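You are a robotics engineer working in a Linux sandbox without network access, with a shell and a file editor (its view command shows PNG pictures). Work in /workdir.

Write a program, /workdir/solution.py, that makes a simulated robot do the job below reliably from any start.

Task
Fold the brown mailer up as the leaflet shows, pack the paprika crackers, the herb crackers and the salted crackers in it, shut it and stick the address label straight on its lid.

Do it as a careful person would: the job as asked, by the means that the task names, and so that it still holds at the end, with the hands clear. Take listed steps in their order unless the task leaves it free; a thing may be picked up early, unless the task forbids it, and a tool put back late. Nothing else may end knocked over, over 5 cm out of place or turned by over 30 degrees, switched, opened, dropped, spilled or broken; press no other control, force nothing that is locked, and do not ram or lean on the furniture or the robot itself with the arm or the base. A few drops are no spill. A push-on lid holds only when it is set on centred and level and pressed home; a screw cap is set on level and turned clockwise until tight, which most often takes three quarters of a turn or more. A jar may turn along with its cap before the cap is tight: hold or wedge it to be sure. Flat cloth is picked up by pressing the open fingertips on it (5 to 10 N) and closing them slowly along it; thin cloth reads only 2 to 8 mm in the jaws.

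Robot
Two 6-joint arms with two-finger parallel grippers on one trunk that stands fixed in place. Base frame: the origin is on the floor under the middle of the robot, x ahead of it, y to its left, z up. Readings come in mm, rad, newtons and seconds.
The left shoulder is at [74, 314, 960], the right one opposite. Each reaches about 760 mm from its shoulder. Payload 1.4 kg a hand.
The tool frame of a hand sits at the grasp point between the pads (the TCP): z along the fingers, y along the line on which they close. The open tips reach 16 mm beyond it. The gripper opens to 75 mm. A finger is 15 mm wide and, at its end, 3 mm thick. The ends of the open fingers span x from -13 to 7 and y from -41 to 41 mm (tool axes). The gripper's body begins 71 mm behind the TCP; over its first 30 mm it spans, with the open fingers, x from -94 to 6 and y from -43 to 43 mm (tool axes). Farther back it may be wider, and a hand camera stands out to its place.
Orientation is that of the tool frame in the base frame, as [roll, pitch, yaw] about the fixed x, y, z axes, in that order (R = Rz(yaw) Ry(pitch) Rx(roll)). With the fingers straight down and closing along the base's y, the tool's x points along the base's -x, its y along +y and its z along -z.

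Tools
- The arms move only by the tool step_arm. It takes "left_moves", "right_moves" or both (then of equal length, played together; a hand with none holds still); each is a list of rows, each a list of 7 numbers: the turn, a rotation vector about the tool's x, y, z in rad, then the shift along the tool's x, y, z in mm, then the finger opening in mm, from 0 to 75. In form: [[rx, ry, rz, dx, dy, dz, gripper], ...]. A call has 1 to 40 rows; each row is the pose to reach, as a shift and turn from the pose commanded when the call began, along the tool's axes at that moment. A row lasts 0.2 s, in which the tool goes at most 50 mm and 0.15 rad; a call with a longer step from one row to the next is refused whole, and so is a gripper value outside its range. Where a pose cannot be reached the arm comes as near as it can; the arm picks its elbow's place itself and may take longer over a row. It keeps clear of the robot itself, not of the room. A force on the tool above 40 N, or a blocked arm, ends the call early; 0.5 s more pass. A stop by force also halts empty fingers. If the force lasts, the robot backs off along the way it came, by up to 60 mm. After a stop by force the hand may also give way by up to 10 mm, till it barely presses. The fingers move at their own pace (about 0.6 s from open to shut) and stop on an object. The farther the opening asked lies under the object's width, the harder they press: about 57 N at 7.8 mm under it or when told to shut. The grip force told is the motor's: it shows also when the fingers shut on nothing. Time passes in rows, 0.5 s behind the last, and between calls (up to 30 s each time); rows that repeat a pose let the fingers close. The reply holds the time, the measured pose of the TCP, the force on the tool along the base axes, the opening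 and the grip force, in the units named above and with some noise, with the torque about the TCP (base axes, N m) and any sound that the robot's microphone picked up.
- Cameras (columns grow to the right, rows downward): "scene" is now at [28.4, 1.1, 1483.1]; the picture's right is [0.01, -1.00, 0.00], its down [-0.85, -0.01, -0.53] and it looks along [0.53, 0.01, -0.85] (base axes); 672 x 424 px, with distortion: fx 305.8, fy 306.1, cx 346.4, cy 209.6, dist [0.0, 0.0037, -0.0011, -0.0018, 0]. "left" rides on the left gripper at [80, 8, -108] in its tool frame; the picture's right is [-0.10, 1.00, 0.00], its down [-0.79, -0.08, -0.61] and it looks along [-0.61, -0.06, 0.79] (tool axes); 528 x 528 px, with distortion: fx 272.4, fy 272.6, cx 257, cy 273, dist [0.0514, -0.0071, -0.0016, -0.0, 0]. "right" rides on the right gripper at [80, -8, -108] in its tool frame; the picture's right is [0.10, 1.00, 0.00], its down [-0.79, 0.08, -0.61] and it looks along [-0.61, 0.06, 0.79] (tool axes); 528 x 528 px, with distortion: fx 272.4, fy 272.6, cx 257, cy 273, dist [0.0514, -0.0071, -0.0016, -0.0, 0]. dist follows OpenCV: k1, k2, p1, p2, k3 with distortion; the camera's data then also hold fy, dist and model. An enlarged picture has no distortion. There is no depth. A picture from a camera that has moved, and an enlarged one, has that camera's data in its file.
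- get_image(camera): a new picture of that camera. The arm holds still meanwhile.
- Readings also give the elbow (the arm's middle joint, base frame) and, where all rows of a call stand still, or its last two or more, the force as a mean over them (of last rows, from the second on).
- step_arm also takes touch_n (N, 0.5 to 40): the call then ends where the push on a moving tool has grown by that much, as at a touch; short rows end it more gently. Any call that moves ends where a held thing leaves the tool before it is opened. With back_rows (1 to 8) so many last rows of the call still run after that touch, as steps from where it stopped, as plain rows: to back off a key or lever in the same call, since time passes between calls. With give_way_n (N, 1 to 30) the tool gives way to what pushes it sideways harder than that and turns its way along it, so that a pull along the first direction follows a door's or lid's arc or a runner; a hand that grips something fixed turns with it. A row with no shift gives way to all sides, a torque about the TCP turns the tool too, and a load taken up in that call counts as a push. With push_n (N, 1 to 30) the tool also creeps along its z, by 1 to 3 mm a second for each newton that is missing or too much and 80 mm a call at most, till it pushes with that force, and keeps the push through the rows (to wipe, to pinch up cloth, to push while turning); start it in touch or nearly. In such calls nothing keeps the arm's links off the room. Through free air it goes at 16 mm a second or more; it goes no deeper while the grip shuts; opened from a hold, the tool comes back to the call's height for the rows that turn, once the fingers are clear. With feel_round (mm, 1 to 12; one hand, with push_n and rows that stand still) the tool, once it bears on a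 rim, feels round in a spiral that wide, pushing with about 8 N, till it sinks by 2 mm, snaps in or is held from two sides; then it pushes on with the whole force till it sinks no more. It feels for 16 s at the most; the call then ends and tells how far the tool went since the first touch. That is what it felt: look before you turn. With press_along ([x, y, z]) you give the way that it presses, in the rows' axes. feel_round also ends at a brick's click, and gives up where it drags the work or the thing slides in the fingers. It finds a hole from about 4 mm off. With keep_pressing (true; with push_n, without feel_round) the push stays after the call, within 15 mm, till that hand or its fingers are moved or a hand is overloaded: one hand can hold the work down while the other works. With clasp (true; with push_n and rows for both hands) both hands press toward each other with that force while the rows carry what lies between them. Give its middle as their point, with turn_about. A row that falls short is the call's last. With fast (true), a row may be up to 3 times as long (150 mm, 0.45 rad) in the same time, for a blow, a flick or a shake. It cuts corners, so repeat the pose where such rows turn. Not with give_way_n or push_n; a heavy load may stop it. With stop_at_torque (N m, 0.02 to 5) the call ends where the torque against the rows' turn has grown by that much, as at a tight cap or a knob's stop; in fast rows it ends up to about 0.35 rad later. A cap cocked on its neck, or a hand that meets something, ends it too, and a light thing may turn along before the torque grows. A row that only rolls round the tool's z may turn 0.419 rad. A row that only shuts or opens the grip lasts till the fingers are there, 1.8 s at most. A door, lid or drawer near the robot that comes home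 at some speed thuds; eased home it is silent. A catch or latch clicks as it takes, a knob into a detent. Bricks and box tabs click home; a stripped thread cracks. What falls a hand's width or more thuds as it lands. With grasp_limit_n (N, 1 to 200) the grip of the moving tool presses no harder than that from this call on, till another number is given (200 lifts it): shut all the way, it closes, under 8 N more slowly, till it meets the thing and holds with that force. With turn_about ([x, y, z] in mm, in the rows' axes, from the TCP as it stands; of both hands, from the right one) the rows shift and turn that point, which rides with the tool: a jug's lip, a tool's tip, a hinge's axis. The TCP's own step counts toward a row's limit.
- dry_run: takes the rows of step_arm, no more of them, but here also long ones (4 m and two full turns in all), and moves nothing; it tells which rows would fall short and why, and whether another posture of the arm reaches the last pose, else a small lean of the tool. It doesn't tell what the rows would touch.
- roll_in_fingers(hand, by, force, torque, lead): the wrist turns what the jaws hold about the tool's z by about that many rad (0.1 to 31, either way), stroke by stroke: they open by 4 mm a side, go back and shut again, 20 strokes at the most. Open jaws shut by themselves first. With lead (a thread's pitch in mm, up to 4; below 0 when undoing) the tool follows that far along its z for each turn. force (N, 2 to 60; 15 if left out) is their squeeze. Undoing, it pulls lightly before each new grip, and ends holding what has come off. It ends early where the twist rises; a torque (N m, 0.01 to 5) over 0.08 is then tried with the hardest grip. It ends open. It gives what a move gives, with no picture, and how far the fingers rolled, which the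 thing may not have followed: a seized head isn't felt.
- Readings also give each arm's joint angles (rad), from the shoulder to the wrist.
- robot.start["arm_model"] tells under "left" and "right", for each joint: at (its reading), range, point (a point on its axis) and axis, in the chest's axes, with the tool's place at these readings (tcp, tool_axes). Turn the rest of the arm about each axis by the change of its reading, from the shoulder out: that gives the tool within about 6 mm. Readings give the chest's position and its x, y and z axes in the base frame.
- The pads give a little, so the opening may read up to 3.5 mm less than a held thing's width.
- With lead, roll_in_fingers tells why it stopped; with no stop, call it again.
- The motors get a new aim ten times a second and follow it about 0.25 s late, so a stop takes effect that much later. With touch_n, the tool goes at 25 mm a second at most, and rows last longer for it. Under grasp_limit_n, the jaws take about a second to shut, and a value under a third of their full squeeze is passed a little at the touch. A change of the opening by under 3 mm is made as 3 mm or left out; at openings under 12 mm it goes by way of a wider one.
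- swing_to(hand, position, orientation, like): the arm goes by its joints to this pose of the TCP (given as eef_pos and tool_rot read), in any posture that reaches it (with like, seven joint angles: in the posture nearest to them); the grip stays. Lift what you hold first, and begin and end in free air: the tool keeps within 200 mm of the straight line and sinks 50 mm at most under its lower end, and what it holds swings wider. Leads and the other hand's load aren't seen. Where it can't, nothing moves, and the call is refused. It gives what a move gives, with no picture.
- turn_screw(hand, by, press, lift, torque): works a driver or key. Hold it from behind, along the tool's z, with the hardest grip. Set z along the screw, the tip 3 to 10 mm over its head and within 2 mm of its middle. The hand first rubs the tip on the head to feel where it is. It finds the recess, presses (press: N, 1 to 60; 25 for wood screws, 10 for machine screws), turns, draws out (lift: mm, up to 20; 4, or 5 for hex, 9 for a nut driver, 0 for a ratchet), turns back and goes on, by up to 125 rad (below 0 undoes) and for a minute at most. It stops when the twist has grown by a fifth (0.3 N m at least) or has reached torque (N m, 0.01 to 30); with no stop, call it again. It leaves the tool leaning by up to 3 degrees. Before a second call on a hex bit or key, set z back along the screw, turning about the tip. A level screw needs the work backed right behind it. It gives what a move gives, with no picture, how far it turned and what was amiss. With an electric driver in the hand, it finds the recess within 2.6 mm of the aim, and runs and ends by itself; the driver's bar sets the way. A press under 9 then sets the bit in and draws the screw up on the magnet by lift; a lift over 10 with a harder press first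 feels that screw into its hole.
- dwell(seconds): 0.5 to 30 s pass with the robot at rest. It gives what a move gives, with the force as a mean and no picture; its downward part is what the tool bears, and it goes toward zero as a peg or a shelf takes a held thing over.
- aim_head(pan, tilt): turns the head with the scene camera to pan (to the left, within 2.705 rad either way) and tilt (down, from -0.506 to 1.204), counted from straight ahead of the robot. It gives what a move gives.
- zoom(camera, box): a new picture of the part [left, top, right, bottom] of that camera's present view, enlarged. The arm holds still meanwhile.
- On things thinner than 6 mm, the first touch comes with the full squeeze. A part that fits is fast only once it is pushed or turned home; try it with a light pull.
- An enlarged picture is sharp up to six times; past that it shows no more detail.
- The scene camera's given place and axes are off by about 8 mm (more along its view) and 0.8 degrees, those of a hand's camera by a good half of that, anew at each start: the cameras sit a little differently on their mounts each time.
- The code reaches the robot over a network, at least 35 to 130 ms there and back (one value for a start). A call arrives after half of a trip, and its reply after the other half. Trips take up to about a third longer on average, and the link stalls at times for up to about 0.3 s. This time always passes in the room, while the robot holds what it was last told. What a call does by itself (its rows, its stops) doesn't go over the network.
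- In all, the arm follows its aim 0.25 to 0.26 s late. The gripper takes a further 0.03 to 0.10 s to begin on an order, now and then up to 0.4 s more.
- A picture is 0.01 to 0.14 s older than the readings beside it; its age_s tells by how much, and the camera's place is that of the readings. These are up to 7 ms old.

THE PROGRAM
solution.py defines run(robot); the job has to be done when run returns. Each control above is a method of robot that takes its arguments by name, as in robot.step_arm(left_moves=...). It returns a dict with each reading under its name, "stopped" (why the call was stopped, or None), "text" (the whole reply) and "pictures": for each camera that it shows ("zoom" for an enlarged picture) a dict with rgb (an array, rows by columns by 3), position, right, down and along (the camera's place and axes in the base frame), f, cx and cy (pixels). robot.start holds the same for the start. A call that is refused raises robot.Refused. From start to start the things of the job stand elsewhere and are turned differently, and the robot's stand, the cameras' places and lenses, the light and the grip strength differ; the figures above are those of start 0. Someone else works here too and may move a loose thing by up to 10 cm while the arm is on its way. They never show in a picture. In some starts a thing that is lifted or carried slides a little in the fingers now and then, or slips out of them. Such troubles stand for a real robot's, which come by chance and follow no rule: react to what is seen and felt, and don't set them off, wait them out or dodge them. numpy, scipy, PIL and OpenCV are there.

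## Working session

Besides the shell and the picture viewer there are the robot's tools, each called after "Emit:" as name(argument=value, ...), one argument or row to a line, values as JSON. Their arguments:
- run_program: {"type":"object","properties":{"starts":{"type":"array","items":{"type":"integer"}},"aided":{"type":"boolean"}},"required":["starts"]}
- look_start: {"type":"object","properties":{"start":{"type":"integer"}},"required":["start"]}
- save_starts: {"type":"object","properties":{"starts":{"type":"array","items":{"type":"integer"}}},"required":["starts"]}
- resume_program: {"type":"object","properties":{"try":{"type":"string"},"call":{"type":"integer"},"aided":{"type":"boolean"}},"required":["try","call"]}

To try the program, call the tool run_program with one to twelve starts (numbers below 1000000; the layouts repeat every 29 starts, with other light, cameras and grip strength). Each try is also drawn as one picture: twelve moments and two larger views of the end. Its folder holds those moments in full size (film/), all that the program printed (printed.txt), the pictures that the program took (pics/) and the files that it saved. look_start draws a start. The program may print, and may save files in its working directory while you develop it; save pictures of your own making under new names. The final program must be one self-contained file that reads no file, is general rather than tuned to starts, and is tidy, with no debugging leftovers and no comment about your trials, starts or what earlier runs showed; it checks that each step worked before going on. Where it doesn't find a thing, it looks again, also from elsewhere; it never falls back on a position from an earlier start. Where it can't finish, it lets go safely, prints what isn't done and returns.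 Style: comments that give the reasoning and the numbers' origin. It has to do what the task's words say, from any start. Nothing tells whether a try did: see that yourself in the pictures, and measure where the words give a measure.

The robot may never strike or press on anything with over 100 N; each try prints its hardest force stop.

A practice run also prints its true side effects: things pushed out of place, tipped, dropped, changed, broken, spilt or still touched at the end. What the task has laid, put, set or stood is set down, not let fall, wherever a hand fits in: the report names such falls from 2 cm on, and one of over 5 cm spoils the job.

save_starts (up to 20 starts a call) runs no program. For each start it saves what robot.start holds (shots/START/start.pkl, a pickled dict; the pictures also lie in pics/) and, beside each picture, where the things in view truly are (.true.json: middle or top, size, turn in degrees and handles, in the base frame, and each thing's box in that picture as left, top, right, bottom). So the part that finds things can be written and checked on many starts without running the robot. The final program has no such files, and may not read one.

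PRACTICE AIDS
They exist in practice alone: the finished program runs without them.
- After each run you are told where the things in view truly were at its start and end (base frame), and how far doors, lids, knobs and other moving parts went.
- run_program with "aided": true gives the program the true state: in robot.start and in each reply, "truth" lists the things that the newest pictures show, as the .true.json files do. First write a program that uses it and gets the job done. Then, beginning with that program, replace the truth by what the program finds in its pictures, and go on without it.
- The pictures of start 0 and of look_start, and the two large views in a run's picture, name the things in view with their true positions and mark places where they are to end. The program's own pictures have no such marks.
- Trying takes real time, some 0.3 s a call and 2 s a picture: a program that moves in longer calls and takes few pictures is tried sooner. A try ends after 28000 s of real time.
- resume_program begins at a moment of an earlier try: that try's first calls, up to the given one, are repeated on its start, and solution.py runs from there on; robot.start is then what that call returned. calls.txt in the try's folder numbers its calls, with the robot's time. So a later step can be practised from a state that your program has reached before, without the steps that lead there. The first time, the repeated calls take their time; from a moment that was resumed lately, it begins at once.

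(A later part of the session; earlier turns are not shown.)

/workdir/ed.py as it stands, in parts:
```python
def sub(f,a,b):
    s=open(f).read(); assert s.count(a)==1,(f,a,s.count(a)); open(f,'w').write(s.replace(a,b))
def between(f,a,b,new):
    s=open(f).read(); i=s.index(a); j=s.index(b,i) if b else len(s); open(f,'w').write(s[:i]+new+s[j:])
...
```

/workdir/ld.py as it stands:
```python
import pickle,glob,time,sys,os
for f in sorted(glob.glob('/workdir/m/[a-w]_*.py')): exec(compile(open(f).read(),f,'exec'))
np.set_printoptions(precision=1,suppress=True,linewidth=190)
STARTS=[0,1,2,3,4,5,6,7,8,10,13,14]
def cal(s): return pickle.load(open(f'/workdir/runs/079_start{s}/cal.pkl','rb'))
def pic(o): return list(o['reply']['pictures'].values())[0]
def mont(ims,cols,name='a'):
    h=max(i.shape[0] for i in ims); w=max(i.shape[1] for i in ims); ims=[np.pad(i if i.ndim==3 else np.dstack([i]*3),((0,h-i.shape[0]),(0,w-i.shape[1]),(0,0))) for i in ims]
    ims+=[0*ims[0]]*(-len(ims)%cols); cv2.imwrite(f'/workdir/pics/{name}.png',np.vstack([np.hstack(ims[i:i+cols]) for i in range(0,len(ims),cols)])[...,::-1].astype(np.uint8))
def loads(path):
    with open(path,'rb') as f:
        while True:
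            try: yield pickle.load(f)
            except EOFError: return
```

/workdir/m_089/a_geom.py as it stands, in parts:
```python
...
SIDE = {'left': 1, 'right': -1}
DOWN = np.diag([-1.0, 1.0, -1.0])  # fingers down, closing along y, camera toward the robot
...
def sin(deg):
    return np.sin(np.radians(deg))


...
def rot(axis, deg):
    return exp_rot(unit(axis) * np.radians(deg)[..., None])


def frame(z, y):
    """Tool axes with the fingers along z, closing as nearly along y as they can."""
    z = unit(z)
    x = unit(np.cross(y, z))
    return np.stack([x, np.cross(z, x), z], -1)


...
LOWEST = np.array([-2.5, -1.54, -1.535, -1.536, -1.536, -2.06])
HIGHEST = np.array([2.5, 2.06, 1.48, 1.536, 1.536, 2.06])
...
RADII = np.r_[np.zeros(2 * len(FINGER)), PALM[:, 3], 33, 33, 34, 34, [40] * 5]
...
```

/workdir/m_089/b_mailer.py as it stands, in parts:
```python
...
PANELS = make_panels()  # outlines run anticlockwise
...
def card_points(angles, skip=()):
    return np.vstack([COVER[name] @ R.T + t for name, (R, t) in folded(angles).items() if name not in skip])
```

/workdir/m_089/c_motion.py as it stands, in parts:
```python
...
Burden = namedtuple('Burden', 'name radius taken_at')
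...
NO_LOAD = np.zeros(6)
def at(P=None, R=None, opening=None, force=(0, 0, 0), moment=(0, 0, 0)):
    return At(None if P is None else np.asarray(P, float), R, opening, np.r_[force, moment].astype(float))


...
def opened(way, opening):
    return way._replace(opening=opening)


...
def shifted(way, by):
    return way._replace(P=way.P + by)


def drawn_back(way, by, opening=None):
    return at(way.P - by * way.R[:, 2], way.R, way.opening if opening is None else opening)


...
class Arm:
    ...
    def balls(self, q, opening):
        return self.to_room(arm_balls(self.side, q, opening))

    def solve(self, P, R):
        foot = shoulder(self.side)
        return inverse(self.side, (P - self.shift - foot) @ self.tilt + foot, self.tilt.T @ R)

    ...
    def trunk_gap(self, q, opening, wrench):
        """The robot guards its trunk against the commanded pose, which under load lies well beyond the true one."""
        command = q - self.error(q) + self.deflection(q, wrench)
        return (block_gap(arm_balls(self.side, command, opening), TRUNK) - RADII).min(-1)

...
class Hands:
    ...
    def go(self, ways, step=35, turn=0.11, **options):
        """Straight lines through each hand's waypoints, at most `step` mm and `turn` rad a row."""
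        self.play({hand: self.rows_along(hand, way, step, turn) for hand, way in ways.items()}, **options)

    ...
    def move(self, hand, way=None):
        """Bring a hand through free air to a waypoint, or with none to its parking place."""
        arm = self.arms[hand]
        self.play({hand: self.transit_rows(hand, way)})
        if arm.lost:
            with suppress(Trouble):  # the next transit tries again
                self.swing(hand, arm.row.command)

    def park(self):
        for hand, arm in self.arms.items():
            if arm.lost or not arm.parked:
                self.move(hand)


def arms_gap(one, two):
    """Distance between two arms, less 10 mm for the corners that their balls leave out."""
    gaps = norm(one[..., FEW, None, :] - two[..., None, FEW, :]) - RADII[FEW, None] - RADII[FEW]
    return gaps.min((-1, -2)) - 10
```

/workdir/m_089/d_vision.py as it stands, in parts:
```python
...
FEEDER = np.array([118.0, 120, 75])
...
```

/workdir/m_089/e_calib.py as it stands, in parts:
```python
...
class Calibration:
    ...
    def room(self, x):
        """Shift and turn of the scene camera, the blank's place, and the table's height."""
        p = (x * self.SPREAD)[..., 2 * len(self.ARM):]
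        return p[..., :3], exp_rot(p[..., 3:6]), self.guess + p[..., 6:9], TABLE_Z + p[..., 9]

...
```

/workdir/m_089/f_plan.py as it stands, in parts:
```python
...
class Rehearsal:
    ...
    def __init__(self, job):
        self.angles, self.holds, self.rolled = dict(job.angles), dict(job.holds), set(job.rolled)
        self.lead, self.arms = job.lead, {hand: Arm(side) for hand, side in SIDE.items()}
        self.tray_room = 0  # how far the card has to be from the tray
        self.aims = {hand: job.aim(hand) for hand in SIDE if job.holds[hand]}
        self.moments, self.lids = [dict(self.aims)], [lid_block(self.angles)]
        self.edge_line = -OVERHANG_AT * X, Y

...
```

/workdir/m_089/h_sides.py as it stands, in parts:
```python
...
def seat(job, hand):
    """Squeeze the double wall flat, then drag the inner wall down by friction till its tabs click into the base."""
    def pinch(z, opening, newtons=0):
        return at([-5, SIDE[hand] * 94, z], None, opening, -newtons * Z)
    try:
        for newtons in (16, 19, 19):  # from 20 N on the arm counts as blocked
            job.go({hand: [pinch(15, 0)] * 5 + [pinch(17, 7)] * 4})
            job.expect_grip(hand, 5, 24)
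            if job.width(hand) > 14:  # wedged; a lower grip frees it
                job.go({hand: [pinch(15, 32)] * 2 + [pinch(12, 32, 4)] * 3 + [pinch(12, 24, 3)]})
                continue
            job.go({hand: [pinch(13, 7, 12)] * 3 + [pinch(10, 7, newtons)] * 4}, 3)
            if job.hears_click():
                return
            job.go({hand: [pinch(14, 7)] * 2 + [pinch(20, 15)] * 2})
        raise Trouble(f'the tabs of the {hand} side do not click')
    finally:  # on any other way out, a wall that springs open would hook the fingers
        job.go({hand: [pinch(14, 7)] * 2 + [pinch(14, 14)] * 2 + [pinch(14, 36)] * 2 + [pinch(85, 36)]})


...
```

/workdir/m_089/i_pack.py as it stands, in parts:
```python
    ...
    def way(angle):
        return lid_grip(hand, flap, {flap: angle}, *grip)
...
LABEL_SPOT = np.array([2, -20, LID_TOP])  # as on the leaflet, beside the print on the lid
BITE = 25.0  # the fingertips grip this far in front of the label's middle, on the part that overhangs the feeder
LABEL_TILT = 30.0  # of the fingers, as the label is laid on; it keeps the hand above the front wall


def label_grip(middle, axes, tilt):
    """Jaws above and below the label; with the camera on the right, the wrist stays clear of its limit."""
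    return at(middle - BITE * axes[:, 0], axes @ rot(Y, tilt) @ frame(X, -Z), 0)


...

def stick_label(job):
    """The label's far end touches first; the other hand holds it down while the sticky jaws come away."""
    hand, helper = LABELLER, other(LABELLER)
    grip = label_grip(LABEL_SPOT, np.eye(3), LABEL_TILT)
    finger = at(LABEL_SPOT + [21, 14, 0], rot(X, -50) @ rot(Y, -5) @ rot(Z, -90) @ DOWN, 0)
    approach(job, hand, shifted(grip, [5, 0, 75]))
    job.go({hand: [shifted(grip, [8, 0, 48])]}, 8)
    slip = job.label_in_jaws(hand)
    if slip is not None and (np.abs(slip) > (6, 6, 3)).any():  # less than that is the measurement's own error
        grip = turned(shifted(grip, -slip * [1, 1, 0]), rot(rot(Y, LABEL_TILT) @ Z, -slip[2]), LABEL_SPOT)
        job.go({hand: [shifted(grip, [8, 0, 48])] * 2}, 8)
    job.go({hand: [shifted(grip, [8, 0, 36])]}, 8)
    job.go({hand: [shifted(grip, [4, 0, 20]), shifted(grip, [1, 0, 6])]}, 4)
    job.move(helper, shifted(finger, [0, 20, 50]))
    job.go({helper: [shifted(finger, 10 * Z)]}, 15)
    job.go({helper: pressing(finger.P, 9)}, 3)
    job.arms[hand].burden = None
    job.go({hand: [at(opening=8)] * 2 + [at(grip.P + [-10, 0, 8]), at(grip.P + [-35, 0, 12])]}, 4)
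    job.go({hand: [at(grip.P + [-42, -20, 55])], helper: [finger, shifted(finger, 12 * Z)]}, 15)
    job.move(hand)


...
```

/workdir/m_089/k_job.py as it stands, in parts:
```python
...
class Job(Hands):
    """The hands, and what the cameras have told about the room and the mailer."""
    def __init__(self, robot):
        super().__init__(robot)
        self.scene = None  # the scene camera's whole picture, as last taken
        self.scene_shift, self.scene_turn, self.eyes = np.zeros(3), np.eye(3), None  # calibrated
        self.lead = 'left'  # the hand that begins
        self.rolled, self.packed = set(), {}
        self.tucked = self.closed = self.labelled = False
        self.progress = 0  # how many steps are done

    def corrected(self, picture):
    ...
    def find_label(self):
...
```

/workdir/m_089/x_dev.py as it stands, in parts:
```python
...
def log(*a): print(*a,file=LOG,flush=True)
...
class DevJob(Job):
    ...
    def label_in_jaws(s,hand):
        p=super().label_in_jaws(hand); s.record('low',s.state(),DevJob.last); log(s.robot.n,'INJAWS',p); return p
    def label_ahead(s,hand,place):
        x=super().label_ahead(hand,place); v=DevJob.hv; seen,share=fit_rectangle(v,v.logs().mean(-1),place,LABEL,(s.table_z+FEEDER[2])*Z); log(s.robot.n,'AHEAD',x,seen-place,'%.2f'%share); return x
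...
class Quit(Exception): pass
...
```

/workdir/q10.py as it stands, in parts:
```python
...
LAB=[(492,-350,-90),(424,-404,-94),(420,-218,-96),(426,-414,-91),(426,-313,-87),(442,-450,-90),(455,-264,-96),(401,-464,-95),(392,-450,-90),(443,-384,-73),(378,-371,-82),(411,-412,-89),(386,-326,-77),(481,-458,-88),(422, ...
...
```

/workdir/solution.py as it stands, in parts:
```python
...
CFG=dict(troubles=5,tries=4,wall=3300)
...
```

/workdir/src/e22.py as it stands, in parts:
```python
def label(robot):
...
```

```bash
cd /workdir; cat > q13.py <<'E'
exec(open('ld.py').read())
exec([l for l in open('q10.py') if l.startswith('LAB')][0])
a=Arm(-1); b=Arm(1)
def lg(m,ax,t,s,f): return at(m-BITE*ax[:,0],ax@rot(Y,t)@rot(Z,s)@frame(X,-f*Z),0)
for k,(x,y,w) in enumerate(LAB+[(376,-218,-102),(376,-218,-72),(492,-218,-102),(492,-218,-72),(492,-480,-102),(492,-480,-72)]):
    o=[]
    for s in (0,10,20,30):
        for t in (20,30,40):
            g=lg(np.array([x,y,815.]),rot(Z,w+90),t,s,-1)
            P=np.array([drawn_back(g,45).P,g.P,g.P+[-5,0,30],g.P+[-5,0,90]]); q,room=a.solve(P,g.R); i=room.argmin(); m=np.minimum(q[i]-LOWEST,HIGHEST-q[i])
            o.append('%5.2f/%d%d'%(room.min(),m.argmin(),i))
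        o.append('T%d z%d|'%(a.trunk_gap(q,44,NO_LOAD).min(),(a.balls(q,44)[...,2]-RADII).min()-740))
    print('%2d'%k,x,y,w,*o)
finger = at(LABEL_SPOT + [21, 14, 0], rot(X, -50) @ rot(Y, -5) @ rot(Z, -90) @ DOWN, 0)
for pl in ((420,-30,5),(400,20,6),(440,-15,5),(365,-39,-5),(437,39,12),(432,-36,9),(392,16,6)):
    o=[]
    for s,f in ((0,1),(0,-1),(10,-1),(20,-1),(30,-1)):
        g=lg(LABEL_SPOT,np.eye(3),30,s,f); A=rot(Z,pl[2]); P=np.array([g.P+[5,0,75],g.P,g.P+[-42,-20,55]])@A.T+[*pl[:2],740]; q,room=a.solve(P,A@g.R); m=np.minimum(q-LOWEST,HIGHEST-q)
        qb,_=b.solve(A@finger.P+[*pl[:2],740],A@finger.R)
        o.append(' '.join('%.2f/%d'%(r,k.argmin()) for r,k in zip(room,m))+' T%d A%d|'%(a.trunk_gap(q,0,NO_LOAD).min(),arms_gap(a.balls(q[1],0),b.balls(qb,0))))
    print(pl,*o)
E
python3 q13.py
```

```text
 0 492 -350 -90 -0.02/30  0.25/20  0.39/20 T127 z55|  0.19/30  0.37/20  0.51/20 T130 z55|  0.38/31  0.54/20  0.67/20 T134 z54|  0.41/40  0.51/40  0.61/40 T143 z48|
 1 424 -404 -94 -0.09/30  0.11/20  0.25/20 T83 z55|  0.18/31  0.28/20  0.41/20 T82 z55|  0.40/20  0.49/20  0.60/20 T80 z54|  0.29/40  0.43/40  0.56/40 T78 z48|
 2 420 -218 -96 -0.63/30 -0.07/20  0.09/20 T79 z55| -0.91/30 -0.11/20  0.04/20 T74 z55| -0.78/30 -0.07/20  0.06/20 T71 z54| -0.46/30  0.04/20  0.14/20 T72 z48|
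 3 426 -414 -91  0.06/31  0.19/20  0.33/20 T86 z55|  0.30/20  0.38/20  0.50/20 T85 z55|  0.37/40  0.51/40  0.66/40 T85 z54|  0.27/40  0.42/40  0.56/40 T85 z48|
 4 426 -313 -87 -0.48/30 -0.02/20  0.13/20 T86 z55| -0.08/31  0.12/20  0.26/20 T89 z55|  0.19/31  0.30/20  0.42/20 T90 z54|  0.33/40  0.46/40  0.58/40 T94 z48|
 5 442 -450 -90  0.27/31  0.37/20  0.50/20 T96 z55|  0.49/40  0.57/20  0.69/20 T97 z55|  0.34/40  0.49/40  0.64/40 T96 z54|  0.27/40  0.41/40  0.56/40 T100 z48|
 6 455 -264 -96 -0.49/30  0.00/20  0.16/20 T99 z55| -0.46/30  0.03/20  0.17/20 T97 z55| -0.27/30  0.12/20  0.24/20 T97 z54| -0.02/31  0.25/20  0.36/20 T98 z48|
 7 401 -464 -95  0.17/31  0.26/20  0.38/20 T64 z55|  0.38/20  0.46/20  0.58/20 T66 z55|  0.32/40  0.48/40  0.63/40 T64 z54|  0.27/40  0.41/40  0.56/40 T62 z48|
 8 392 -450 -90  0.22/20  0.29/20  0.40/20 T62 z55|  0.38/40  0.51/20  0.61/21 T64 z55|  0.30/40  0.46/40  0.62/40 T65 z54|  0.27/42  0.41/42  0.56/41 T65 z48|
 9 443 -384 -73  0.40/20  0.47/20  0.58/20 T108 z55|  0.36/40  0.53/40  0.70/40 T113 z55|  0.29/40  0.46/40  0.61/40 T119 z54|  0.27/41  0.41/41  0.56/41 T127 z48|
10 378 -371 -82  0.05/20  0.12/20  0.23/20 T51 z55|  0.25/22  0.33/21  0.42/21 T55 z55|  0.29/40  0.46/40  0.61/21 T63 z54|  0.27/42  0.41/41  0.56/41 T71 z48|
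11 411 -412 -89  0.08/31  0.19/20  0.32/20 T77 z55|  0.31/20  0.39/20  0.51/20 T78 z55|  0.33/40  0.48/40  0.64/40 T78 z54|  0.27/40  0.41/40  0.56/40 T79 z48|
12 386 -326 -77 -0.07/31  0.06/20  0.19/20 T61 z55|  0.20/22  0.28/22  0.37/21 T68 z55|  0.30/40  0.46/40  0.55/21 T77 z54|  0.27/42  0.41/42  0.56/42 T82 z48|
13 481 -458 -88  0.39/31  0.53/20  0.66/20 T123 z55|  0.52/40  0.65/40  0.79/40 T125 z55|  0.37/40  0.51/40  0.65/40 T129 z54|  0.27/40  0.42/40  0.56/40 T138 z48|
14 422 -237 -91 -0.89/30 -0.11/20  0.06/20 T80 z55| -0.78/30 -0.08/20  0.07/20 T79 z55| -0.43/30  0.02/20  0.15/20 T81 z54| -0.12/31  0.17/20  0.28/20 T82 z48|
15 392 -350 -90 -0.51/30 -0.07/20  0.08/20 T62 z55| -0.05/31  0.10/20  0.23/20 T64 z55|  0.23/22  0.31/22  0.41/21 T65 z54|  0.27/40  0.42/40  0.56/40 T65 z48|
16 380 -355 -87 -0.29/31 -0.03/20  0.11/20 T51 z55|  0.09/20  0.17/20  0.28/20 T54 z55|  0.28/22  0.36/22  0.45/21 T59 z54|  0.27/40  0.41/40  0.56/40 T62 z48|
17 408 -315 -92 -0.96/30 -0.13/20  0.04/20 T74 z55| -0.36/30 -0.01/20  0.13/20 T73 z55| -0.02/31  0.16/20  0.28/20 T72 z54|  0.28/22  0.36/22  0.46/22 T71 z48|
18 425 -366 -86 -0.04/31  0.12/20  0.26/20 T88 z55|  0.23/20  0.30/20  0.43/20 T89 z55|  0.37/40  0.51/40  0.63/21 T91 z54|  0.27/40  0.42/40  0.56/40 T96 z48|
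19 412 -481 -75  0.35/40  0.53/40  0.71/40 T84 z55|  0.31/40  0.48/40  0.65/40 T89 z55|  0.30/41  0.46/41  0.51/33 T95 z54| -0.03/30  0.13/30  0.16/33 T101 z48|
20 376 -406 -99 -0.45/30 -0.07/20  0.09/20 T36 z55| -0.02/31  0.11/20  0.24/20 T43 z55|  0.24/22  0.32/22  0.42/21 T45 z54|  0.27/40  0.42/40  0.56/40 T41 z48|
21 469 -372 -86  0.10/30  0.27/20  0.41/20 T116 z55|  0.32/31  0.43/20  0.56/20 T118 z55|  0.44/40  0.56/40  0.69/40 T123 z54|  0.30/40  0.43/40  0.57/40 T133 z48|
22 492 -400 -90  0.16/30  0.36/20  0.50/20 T129 z55|  0.36/31  0.51/20  0.65/20 T130 z55|  0.49/40  0.60/40  0.72/40 T134 z54|  0.33/40  0.45/40  0.58/40 T143 z48|
23 405 -407 -100 -0.41/30 -0.01/20  0.14/20 T63 z55| -0.02/31  0.14/20  0.28/20 T66 z55|  0.25/20  0.33/20  0.45/20 T62 z54|  0.30/40  0.44/40  0.57/40 T58 z48|
24 445 -369 -86  0.03/31  0.19/20  0.32/20 T101 z55|  0.27/31  0.36/20  0.49/20 T103 z55|  0.40/40  0.54/40  0.67/40 T105 z54|  0.28/40  0.42/40  0.56/40 T112 z48|
25 434 -369 -89 -0.10/30  0.11/20  0.25/20 T92 z55|  0.16/31  0.27/20  0.41/20 T92 z55|  0.40/20  0.48/20  0.60/20 T93 z54|  0.29/40  0.43/40  0.56/40 T96 z48|
26 404 -306 -102 -1.40/30 -0.20/20 -0.02/20 T60 z55| -1.18/30 -0.17/20 -0.01/20 T64 z55| -0.61/30 -0.06/20  0.08/20 T60 z54| -0.21/31  0.10/20  0.21/20 T54 z48|
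27 370 -480 -72  0.31/40  0.49/40  0.67/40 T49 z55|  0.31/41  0.48/41  0.65/42 T58 z55|  0.19/30  0.34/33  0.36/33 T66 z54| -0.17/30 -0.01/33  0.05/33 T72 z48|
28 376 -218 -102 -0.53/31 -0.14/50 -0.12/50 T33 z55| -1.60/30 -0.27/20 -0.10/20 T38 z55| -2.75/10 -1.17/30 -0.15/20 T43 z54| -1.34/30 -0.53/30 -0.10/20 T36 z48|
29 376 -218 -72 -1.12/30 -0.17/20 -0.00/20 T55 z55| -0.31/31 -0.02/20  0.12/20 T64 z55|  0.07/31  0.18/20  0.29/20 T71 z54|  0.27/22  0.36/22  0.46/22 T76 z48|
30 492 -218 -102  0.02/30  0.16/50  0.12/50 T125 z55| -0.19/30  0.17/20  0.24/50 T116 z55| -0.25/30  0.18/20  0.29/20 T110 z54| -0.19/30  0.24/20  0.34/20 T105 z48|
31 492 -218 -72  0.01/30  0.27/20  0.42/20 T142 z55|  0.22/31  0.40/20  0.54/20 T155 z55|  0.40/31  0.57/20  0.70/20 T162 z54|  0.40/40  0.50/40  0.61/40 T171 z48|
32 492 -480 -102  0.18/30  0.42/20  0.56/20 T126 z55|  0.37/31  0.56/20  0.70/20 T121 z55|  0.56/31  0.66/40  0.76/40 T117 z54|  0.39/40  0.49/40  0.60/40 T117 z48|
33 492 -480 -72  0.44/40  0.59/40  0.76/40 T147 z55|  0.33/40  0.50/40  0.67/40 T155 z55|  0.30/40  0.46/42  0.50/33 T162 z54| -0.12/30  0.02/30  0.02/30 T151 z48|
(420, -30, 5) 0.75/2 0.71/2 0.56/2 T39 A33| 0.09/5 0.08/5 0.04/5 T45 A37| 0.19/5 0.19/5 0.16/2 T43 A38| 0.26/5 0.22/3 0.13/2 T40 A39| 0.32/5 0.15/3 0.15/2 T44 A41|
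(400, 20, 6) 0.72/4 0.71/4 0.66/4 T24 A33| -0.02/5 -0.03/5 -0.10/5 T30 A37| 0.10/5 0.09/5 0.05/5 T36 A38| 0.18/5 0.18/5 0.16/5 T34 A39| 0.24/5 0.17/3 0.19/2 T35 A41|
(440, -15, 5) 0.81/4 0.80/4 0.65/2 T56 A33| 0.10/5 0.09/5 0.06/5 T61 A37| 0.19/5 0.19/5 0.17/5 T56 A38| 0.26/5 0.26/5 0.23/2 T55 A39| 0.31/5 0.24/3 0.25/2 T62 A41|
(365, -39, -5) 0.57/4 0.57/4 0.52/4 T9 A33| -0.32/5 -0.35/5 -0.56/5 T4 A37| -0.11/5 -0.12/5 -0.26/5 T4 A38| 0.04/5 0.03/5 -0.05/5 T1 A39| 0.11/2 -0.16/3 -0.07/2 T-1 A41|
(437, 39, 12) 0.86/4 0.85/4 0.74/2 T54 A33| 0.14/5 0.14/5 0.12/5 T66 A37| 0.22/5 0.22/5 0.21/5 T65 A38| 0.28/5 0.28/5 0.28/5 T70 A39| 0.32/5 0.32/5 0.33/5 T81 A41|
(432, -36, 9) 0.69/2 0.66/2 0.48/2 T49 A33| 0.20/5 0.19/5 0.18/5 T55 A37| 0.28/5 0.28/5 0.18/2 T52 A38| 0.34/5 0.26/3 0.18/2 T54 A39| 0.39/5 0.24/3 0.23/2 T64 A41|
(392, 16, 6) 0.71/4 0.70/4 0.65/4 T19 A33| -0.03/5 -0.04/5 -0.12/5 T25 A37| 0.09/5 0.09/5 0.04/5 T31 A38| 0.18/5 0.17/5 0.15/5 T30 A39| 0.24/5 0.14/3 0.16/2 T29 A41|
```

```bash
cd /workdir; for k in 15 16 17 18 20 21 22 23 24 25 26; do grep -m1 "put_label_on/peel_label" runs/089_start$k/log.txt | cut -c1-150; done; grep -n "^import\|^from" m/a_geom.py; grep -n "label" m/[abcdefgh]_*.py | cut -c1-160
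```

```text
347 700s put_label_on/peel_label x8 R(-74,-318,84) e(0,0,0) F(-1,0,2) w0.4 addre(-48,-316,85|85,0)  STOP stopped in row 6 (right hand): the force on t
342 719s put_label_on/peel_label x8 R(-105,-337,90) e(0,0,0) F(2,-1,0) w0.3 addre(-74,-335,87|88,1)  STOP stopped in row 6 (right hand): the force on 
344 690s put_label_on/peel_label x8 R(-83,-294,76) e(0,0,0) F(0,0,2) w0.0 addre(-49,-293,74|-90,3)  STOP stopped in row 6 (right hand): the force on t
334 670s put_label_on/peel_label x8 R(-42,-386,75) e(10,-3,10) F(-3,1,5) w0.3 addre(-1,-387,84|89,0)  
349 694s put_label_on/peel_label x8 R(-117,-396,92) e(0,0,0) F(2,-1,0) w0.0 addre(-88,-400,85|75,0)  STOP stopped in row 6 (right hand): the force on 
390 771s put_label_on/peel_label x8 R(-25,-386,84) e(0,0,0) F(1,0,0) w0.3 addre(5,-386,83|89,0)  STOP stopped in row 6 (right hand): the force on the 
385 789s put_label_on/peel_label x8 R(32,-406,75) e(2,0,5) F(0,0,2) w0.2 addre(59,-406,82|85,0)  
333 676s put_label_on/peel_label x8 R(-64,-388,75) e(10,-4,10) F(-3,2,6) w0.3 addre(-27,-397,85|76,0)  
348 700s put_label_on/peel_label x8 R(-72,-387,75) e(5,-2,8) F(-3,1,2) w0.1 addre(-37,-391,83|84,0)  
342 689s put_label_on/peel_label x8 R(-39,-378,86) e(0,0,0) F(1,0,2) w0.0 addre(-10,-376,84|85,0)  STOP stopped in row 6 (right hand): the force on th
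352 719s put_label_on/peel_label x8 R(-75,-278,86) e(0,0,0) F(0,0,0) w0.4 addre(-47,-287,84|72,1)  STOP stopped in row 6 (right hand): the force on th
11:import re
12:from collections import namedtuple
13:from contextlib import suppress
14:from functools import partial
16:import cv2
17:import numpy as np
18:from scipy.optimize import least_squares
19:from scipy.sparse.csgraph import dijkstra
20:from scipy.spatial.transform import Rotation
m/a_geom.py:1:"""Fold the brown mailer, pack the three cracker boxes, shut it and label it.
m/d_vision.py:94:FEEDER_BEHIND = 43.0  # from the label's middle to the feeder's
m/d_vision.py:113:    """The place of the white label that sticks out of the black feeder, to some millimetres."""
m/f_plan.py:44:    def label_in_jaws(self, hand):
```

```bash
cd /workdir; cat > e1.py <<'E'
from ed import *
sub(A,"from functools import partial\n","from functools import partial\nfrom itertools import product\n")
between(I,"def label_grip(","def stick_label(",'''def label_grip(middle, axes, tilt, hold):
    """Jaws above and below the label."""
    return at(middle - BITE * axes[:, 0], axes @ rot(Y, tilt) @ hold, 0)


def choose_label_grip(job, middle, axes):
    """Tilt and hold of the flattest grip that keeps the joints 0.15 rad from their limits, at the feeder and on the lid."""
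    def room(choice):
        ways = drawn_back(label_grip(middle, axes, *choice), 45), label_grip(LABEL_SPOT, np.eye(3), LABEL_TILT, choice[1])
        return min(0.15, *(job.arms[LABELLER].solve(job.origin + job.axes @ way.P, job.axes @ way.R)[1] for way in ways))
    return max(product((30, 40, 50), LABEL_HOLDS), key=room)


def peel_label(job):
    hand, arm = LABELLER, job.arms[LABELLER]
    for _ in range(2):
        job.park()
        place = job.find_label()
        middle, axes = job.axes.T @ [*(place - job.place)[:2], FEEDER[2]], rot(Z, place[2] - job.place[2])
        tilt, job.label_hold = choose_label_grip(job, middle, axes)
        grip = label_grip(middle, axes, tilt, job.label_hold)
        job.move(hand, drawn_back(grip, 45, 44))
        if job.label_ahead(hand, place):
            break
    job.go({hand: [opened(grip, 44)]}, 10)
    # The jaws tip the label's end up about a line some 14 mm ahead of them, so the hand has to rise with it.
    rise = 14 * sin(tilt) * axes @ rot(Y, tilt) @ Z
    with suppress(Trouble):  # after a jolt the jaws are simply shut where they are
        job.go({hand: [at(grip.P + min(1, k / 4) * rise, None, 44 - 5.5 * k) for k in range(1, 9)]})
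    job.go({hand: [at(opening=0)] * 3})
    arm.burden = Burden('label', 70, arm.row.q)
    job.go({hand: [shifted(grip, [3, 0, 18]), shifted(grip, [-5, 0, 32])]}, 5)
    job.go({hand: [shifted(grip, [-5, 0, 90])]}, 15)


''')
sub(I,"""LABEL_TILT = 30.0  # of the fingers, as the label is laid on; it keeps the hand above the front wall
""","""LABEL_TILT = 30.0  # of the fingers, as the label is laid on; it keeps the hand above the front wall
# A flat grip near the shoulder is at the limit of the elbow or the wrist, unless the hand swings aside
# about the jaws' line; far to the right, it also has to turn its camera to the other side.
LABEL_HOLDS = [rot(Z, swing) @ frame(X, camera * Z) for swing, camera in ((0, -1), (-15, -1), (-30, -1), (20, 1))]
""")
sub(I,"grip = label_grip(LABEL_SPOT, np.eye(3), LABEL_TILT)","grip = label_grip(LABEL_SPOT, np.eye(3), LABEL_TILT, job.label_hold)")
sub(K,"        self.tucked = self.closed = self.labelled = False\n","        self.tucked = self.closed = self.labelled = False\n        self.label_hold = LABEL_HOLDS[0]\n")
sub(F,"        self.lead, self.arms = job.lead, {hand: Arm(side) for hand, side in SIDE.items()}\n","        self.lead, self.label_hold = job.lead, job.label_hold\n        self.arms = {hand: Arm(side) for hand, side in SIDE.items()}\n")
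sub(H,"for newtons in (16, 19, 19):  # from 20 N on the arm counts as blocked","for newtons in [16] + [19] * 5:  # a tight wall gives a little at each drag; from 20 N on the arm counts as blocked")
E
python3 e1.py; cat >> m/x_dev.py <<'E'
if CFG.get('peel'):
    def _peel_steps(s):
        def test(job):
            job.angles.update(dict.fromkeys(PANELS,0.)); job.look=lambda *a:None
            job.place=np.array([425.,-10,6]); job.stays_put=lambda:True; job.card=lambda:card_points(job.angles,['base'])[:1]*0
            peel_label(job); log('HOLD',[np.allclose(h,job.label_hold) for h in LABEL_HOLDS].index(True))
            grip=label_grip(LABEL_SPOT,np.eye(3),LABEL_TILT,job.label_hold); job.move('right',shifted(grip,[5,0,75])); job.go({'right':[shifted(grip,[8,0,48])]},8)
            job.label_in_jaws('right'); t=[t for k,t in job.robot.T.items() if k.startswith('addr')][0]
            log('TRUE',(np.array(t['centre'])-job.origin)@job.axes,t['yaw']-job.place[2],t['tilt']); raise Quit('peel')
        return [('survey the table',type(s).survey,s.eyes is not None),('peel',test,False)]
    Job.steps=_peel_steps
E
bash mk.sh "dict(peel=1,cache=1,troubles=1,tries=2)"; ls cache | wc -l; cat > q14.py <<'E'
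exec(open('ld.py').read())
exec([l for l in open('q10.py') if l.startswith('LAB')][0])
class J: 
    arms={'right':Arm(-1)}; origin=np.array([425,-10,740.]); axes=rot(Z,6)
for k,(x,y,w) in enumerate(LAB):
    t,h=choose_label_grip(J,J.axes.T@([x,y,815]-J.origin),rot(Z,w+90-6)); print(k,t,[h is a for a in LABEL_HOLDS].index(True),end=' | ')
E
python3 q14.py; for k in 15 16 17 18 19 20 21 22 23 24 25 26; do cp runs/089_start$k/survey.pkl $(cat runs/089_start$k/key.txt); done
```

```text
2816 solution.py
20
0 30 0 | 1 30 2 | 2 30 0 | 3 30 3 | 4 30 2 | 5 30 3 | 6 30 0 | 7 30 3 | 8 30 3 | 9 30 3 | 10 30 3 | 11 30 3 | 12 30 3 | 13 30 0 | 14 30 1 | 15 30 3 | 16 30 3 | 17 30 2 | 18 30 3 | 19 30 3 | 20 30 3 | 21 30 2 | 22 30 0 | 23 30 2 | 24 30 2 | 25 30 2 | 26 30 1 | 27 30 3 | 
```

Emit:
run_program(
  starts=[15,16,17,18,19,20,21,22,23,24,25,26],
  aided=true,
)

```text
start 15: the program ran to its end; ended at 11 s after 8 calls; force stops 0; side effects: none; picture: runs/090_start15/film.png
truly, at the start (base frame, mm): brown mailer middle [400.0, -20.0, 741.0], turned -90.0 degrees; paprika crackers middle [327.0, 419.0, 753.0], turned -178.0 degrees; brown mailer inside top [404.0, -20.0, 743.0], turned -90.0 degrees; herb crackers middle [326.0, 344.0, 753.0], turned 175.0 degrees; salted crackers middle [325.0, 269.0, 753.0], turned -179.0 degrees; address label middle [392.0, -350.0, 815.0], turned -90.0 degrees; brown mailer front wall middle [315.0, -20.0, 741.0], turned to 0.0 degrees (shut 90.0, open 0.0); brown mailer left inner wall middle [400.0, 172.0, 741.0], turned to 0.0 degrees (shut 90.0, open 0.0); brown mailer right front ear middle [316.0, -140.0, 741.0], turned to -0.0 degrees (shut 90.0, open 0.0); brown mailer left wall top middle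 [400.0, 140.0, 741.0], turned to 0.0 degrees (shut 90.0, open 0.0); brown mailer left front ear middle [316.0, 100.0, 741.0], turned to -0.0 degrees (shut 90.0, open 0.0); order tray middle [326.0, 344.0, 746.0], turned 179.0 degrees; brown mailer left outer wall middle [400.0, 108.0, 741.0], turned to -0.0 degrees (shut 90.0, open 0.0); brown mailer right outer wall middle [400.0, -147.0, 741.0], turned to -0.0 degrees (shut 90.0, open 0.0); brown mailer right wall top middle [400.0, -180.0, 741.0], turned to 0.0 degrees (shut 90.0, open 0.0); brown mailer left back ear middle [484.0, 100.0, 741.0], turned to 0.0 degrees (shut 90.0, open 0.0)
truly, at the end (base frame, mm): brown mailer middle [400.0, -20.0, 741.0], turned -90.0 degrees; paprika crackers middle [327.0, 419.0, 753.0], turned -178.0 degrees; brown mailer inside top [404.0, -20.0, 743.0], turned -90.0 degrees; herb crackers middle [326.0, 344.0, 753.0], turned 175.0 degrees; salted crackers middle [325.0, 269.0, 753.0], turned -179.0 degrees; address label middle [392.0, -350.0, 815.0], turned -90.0 degrees; label feeder middle [435.0, -350.0, 777.0], turned -90.0 degrees; brown mailer right inner wall middle [400.0, -211.0, 741.0], turned to 0.0 degrees (shut 90.0, open 0.0); brown mailer right wall top middle [400.0, -180.0, 741.0], turned to 0.0 degrees (shut 90.0, open 0.0); brown mailer right front ear middle [316.0, -140.0, 741.0], turned to -0.0 degrees (shut 90.0, open 0.0); brown mailer right outer wall middle [400.0, -147.0, 741.0], turned to -0.0 degrees (shut 90.0, open 0.0); brown mailer right back ear middle [484.0, -140.0, 741.0], turned to 0.0 degrees (shut 90.0, open 0.0); order tray middle [326.0, 344.0, 746.0], turned 179.0 degrees; brown mailer front wall middle [315.0, -20.0, 741.0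], turned to 0.0 degrees (shut 90.0, open 0.0); brown mailer right lid wing middle [570.0, -128.0, 741.0], turned to 0.0 degrees (shut 90.0, open 0.0); brown mailer back wall middle [486.0, -20.0, 741.0], turned to -0.0 degrees (shut 90.0, open 0.0)
truly, parts that move: brown mailer front wall turns from 90 (shut) to 0 (open) degrees: 0 at the start, 0 to 0 on the way, 0 at the end; brown mailer left inner wall turns from 90 (shut) to 0 (open) degrees: 0 at the start, 0 to 0 on the way, 0 at the end; brown mailer right front ear turns from 90 (shut) to 0 (open) degrees: -0 at the start, -0 to -0 on the way, -0 at the end; brown mailer left wall top turns from 90 (shut) to 0 (open) degrees: 0 at the start, 0 to 0 on the way, 0 at the end; brown mailer left front ear turns from 90 (shut) to 0 (open) degrees: -0 at the start, -0 to -0 on the way, -0 at the end; brown mailer left outer wall turns from 90 (shut) to 0 (open) degrees: -0 at the start, -0 to -0 on the way, -0 at the end; brown mailer right outer wall turns from 90 (shut) to 0 (open) degrees: -0 at the start, -0 to -0 on the way, -0 at the end; brown mailer right wall top turns from 90 (shut) to 0 (open) degrees: 0 at the start, 0 to 0 on the way, 0 at the end
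ution.py", line 2722, in hand_view
    v=DevJob.hv=super().hand_view(hand); s.record('hand',s.state(),v,hand=hand); return v
                                                         ~~~~~~~^^
  File "solution.py", line 2712, in state
    return pickle.loads(pickle.dumps(d))
                        ~~~~~~~~~~~~^^^
AttributeError: Can't get local object '_peel_steps.<locals>.test.<locals>.<lambda>'

start 16: the program ran to its end; ended at 12 s after 8 calls; force stops 0; side effects: none; picture: runs/090_start16/film.png
truly, at the start (base frame, mm): brown mailer middle [349.0, -9.0, 741.0], turned -84.0 degrees; paprika crackers middle [500.0, 306.0, 753.0], turned 77.0 degrees; brown mailer inside top [353.0, -9.0, 743.0], turned -84.0 degrees; herb crackers middle [428.0, 326.0, 753.0], turned 70.0 degrees; salted crackers middle [356.0, 347.0, 753.0], turned 76.0 degrees; address label middle [380.0, -355.0, 815.0], turned -87.0 degrees; brown mailer front wall middle [265.0, -18.0, 741.0], turned to 0.0 degrees (shut 90.0, open 0.0); brown mailer left inner wall middle [330.0, 181.0, 741.0], turned to 0.0 degrees (shut 90.0, open 0.0); brown mailer right front ear middle [278.0, -137.0, 741.0], turned to -0.0 degrees (shut 90.0, open 0.0); brown mailer left wall top middle [333.0, 150.0, 741.0], turned to 0.0 degrees (shut 90.0, open 0.0); brown mailer right outer wall middle [362.0, -136.0, 741.0], turned to -0.0 degrees (shut 90.0, open 0.0); brown mailer left outer wall middle [336.0, 117.0, 741.0], turned to -0.0 degrees (shut 90.0, open 0.0); order tray middle [428.0, 326.0, 746.0], turned 74.0 degrees; brown mailer right wall top middle [366.0, -168.0, 741.0], turned to 0.0 degrees (shut 90.0, open 0.0); brown mailer left front ear middle [253.0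, 101.0, 741.0], turned to -0.0 degrees (shut 90.0, open 0.0); brown mailer left back ear middle [421.0, 118.0, 741.0], turned to 0.0 degrees (shut 90.0, open 0.0)
truly, at the end (base frame, mm): brown mailer middle [349.0, -9.0, 741.0], turned -84.0 degrees; paprika crackers middle [500.0, 306.0, 753.0], turned 77.0 degrees; brown mailer inside top [353.0, -9.0, 743.0], turned -84.0 degrees; herb crackers middle [428.0, 326.0, 753.0], turned 70.0 degrees; salted crackers middle [356.0, 347.0, 753.0], turned 76.0 degrees; address label middle [380.0, -355.0, 815.0], turned -87.0 degrees; label feeder middle [423.0, -353.0, 777.0], turned -87.0 degrees; brown mailer right inner wall middle [369.0, -200.0, 741.0], turned to 0.0 degrees (shut 90.0, open 0.0); brown mailer right wall top middle [366.0, -168.0, 741.0], turned to 0.0 degrees (shut 90.0, open 0.0); brown mailer right front ear middle [278.0, -137.0, 741.0], turned to -0.0 degrees (shut 90.0, open 0.0); brown mailer right outer wall middle [362.0, -136.0, 741.0], turned to -0.0 degrees (shut 90.0, open 0.0); brown mailer right back ear middle [445.0, -120.0, 741.0], turned to 0.0 degrees (shut 90.0, open 0.0); order tray middle [428.0, 326.0, 746.0], turned 74.0 degrees; brown mailer right lid wing middle [530.0, -100.0, 741.0], turned to 0.0 degrees (shut 90.0, open 0.0); brown mailer front wall middle [265.0, -18.0, 741.0], turned to 0.0 degrees (shut 90.0, open 0.0); brown mailer left inner wall middle [330.0, 181.0, 741.0], turned to 0.0 degrees (shut 90.0, open 0.0)
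truly, parts that move: brown mailer front wall turns from 90 (shut) to 0 (open) degrees: 0 at the start, 0 to 0 on the way, 0 at the end; brown mailer left inner wall turns from 90 (shut) to 0 (open) degrees: 0 at the start, 0 to 0 on the way, 0 at the end; brown mailer right front ear turns from 90 (shut) to 0 (open) degrees: -0 at the start, -0 to -0 on the way, -0 at the end; brown mailer left wall top turns from 90 (shut) to 0 (open) degrees: 0 at the start, 0 to 0 on the way, 0 at the end; brown mailer right outer wall turns from 90 (shut) to 0 (open) degrees: -0 at the start, -0 to -0 on the way, -0 at the end; brown mailer left outer wall turns from 90 (shut) to 0 (open) degrees: -0 at the start, -0 to -0 on the way, -0 at the end; brown mailer right wall top turns from 90 (shut) to 0 (open) degrees: 0 at the start, 0 to 0 on the way, 0 at the end; brown mailer left front ear turns from 90 (shut) to 0 (open) degrees: -0 at the start, -0 to -0 on the way, -0 at the end
ution.py", line 2722, in hand_view
    v=DevJob.hv=super().hand_view(hand); s.record('hand',s.state(),v,hand=hand); return v
                                                         ~~~~~~~^^
  File "solution.py", line 2712, in state
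    return pickle.loads(pickle.dumps(d))
                        ~~~~~~~~~~~~^^^
AttributeError: Can't get local object '_peel_steps.<locals>.test.<locals>.<lambda>'

start 17: the program ran to its end; ended at 10 s after 8 calls; force stops 0; side effects: none; picture: runs/090_start17/film.png
truly, at the start (base frame, mm): brown mailer middle [400.0, 44.0, 741.0], turned -77.0 degrees; paprika crackers middle [390.0, 370.0, 753.0], turned -87.0 degrees; brown mailer inside top [404.0, 45.0, 743.0], turned -77.0 degrees; herb crackers middle [465.0, 370.0, 753.0], turned -94.0 degrees; salted crackers middle [540.0, 370.0, 753.0], turned -88.0 degrees; address label middle [408.0, -315.0, 815.0], turned -92.0 degrees; label feeder middle [451.0, -317.0, 777.0], turned -92.0 degrees; brown mailer right inner wall middle [442.0, -143.0, 741.0], turned to 0.0 degrees (shut 90.0, open 0.0); brown mailer right front ear middle [344.0, -91.0, 741.0], turned to -0.0 degrees (shut 90.0, open 0.0); order tray middle [465.0, 370.0, 746.0], turned -90.0 degrees; brown mailer right wall top middle [435.0, -112.0, 741.0], turned to 0.0 degrees (shut 90.0, open 0.0); spice jar middle [276.0, -519.0, 1340.0], turned -167.0 degrees; spice jar middle [370.0, -523.0, 1340.0], turned 168.0 degrees; brown mailer right outer wall middle [428.0, -80.0, 741.0], turned to -0.0 degrees (shut 90.0, open 0.0); brown mailer left inner wall middle [357.0, 231.0, 741.0], turned to 0.0 degrees (shut 90.0, open 0.0)
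truly, at the end (base frame, mm): brown mailer middle [400.0, 44.0, 741.0], turned -77.0 degrees; paprika crackers middle [390.0, 370.0, 753.0], turned -87.0 degrees; brown mailer inside top [404.0, 45.0, 743.0], turned -77.0 degrees; herb crackers middle [465.0, 370.0, 753.0], turned -94.0 degrees; salted crackers middle [540.0, 370.0, 753.0], turned -88.0 degrees; address label middle [408.0, -315.0, 815.0], turned -92.0 degrees; label feeder middle [451.0, -317.0, 777.0], turned -92.0 degrees; brown mailer right inner wall middle [442.0, -143.0, 741.0], turned to 0.0 degrees (shut 90.0, open 0.0); brown mailer right front ear middle [344.0, -91.0, 741.0], turned to -0.0 degrees (shut 90.0, open 0.0); brown mailer right wall top middle [435.0, -112.0, 741.0], turned to 0.0 degrees (shut 90.0, open 0.0); brown mailer right outer wall middle [428.0, -80.0, 741.0], turned to -0.0 degrees (shut 90.0, open 0.0); brown mailer right back ear middle [508.0, -54.0, 741.0], turned to 0.0 degrees (shut 90.0, open 0.0); brown mailer front wall middle [317.0, 25.0, 741.0], turned to 0.0 degrees (shut 90.0, open 0.0); order tray middle [465.0, 370.0, 746.0], turned -90.0 degrees; brown mailer right lid wing middle [590.0, -23.0, 741.0], turned to 0.0 degrees (shut 90.0, open 0.0); brown mailer left inner wall middle [357.0, 231.0, 741.0], turned to 0.0 degrees (shut 90.0, open 0.0)
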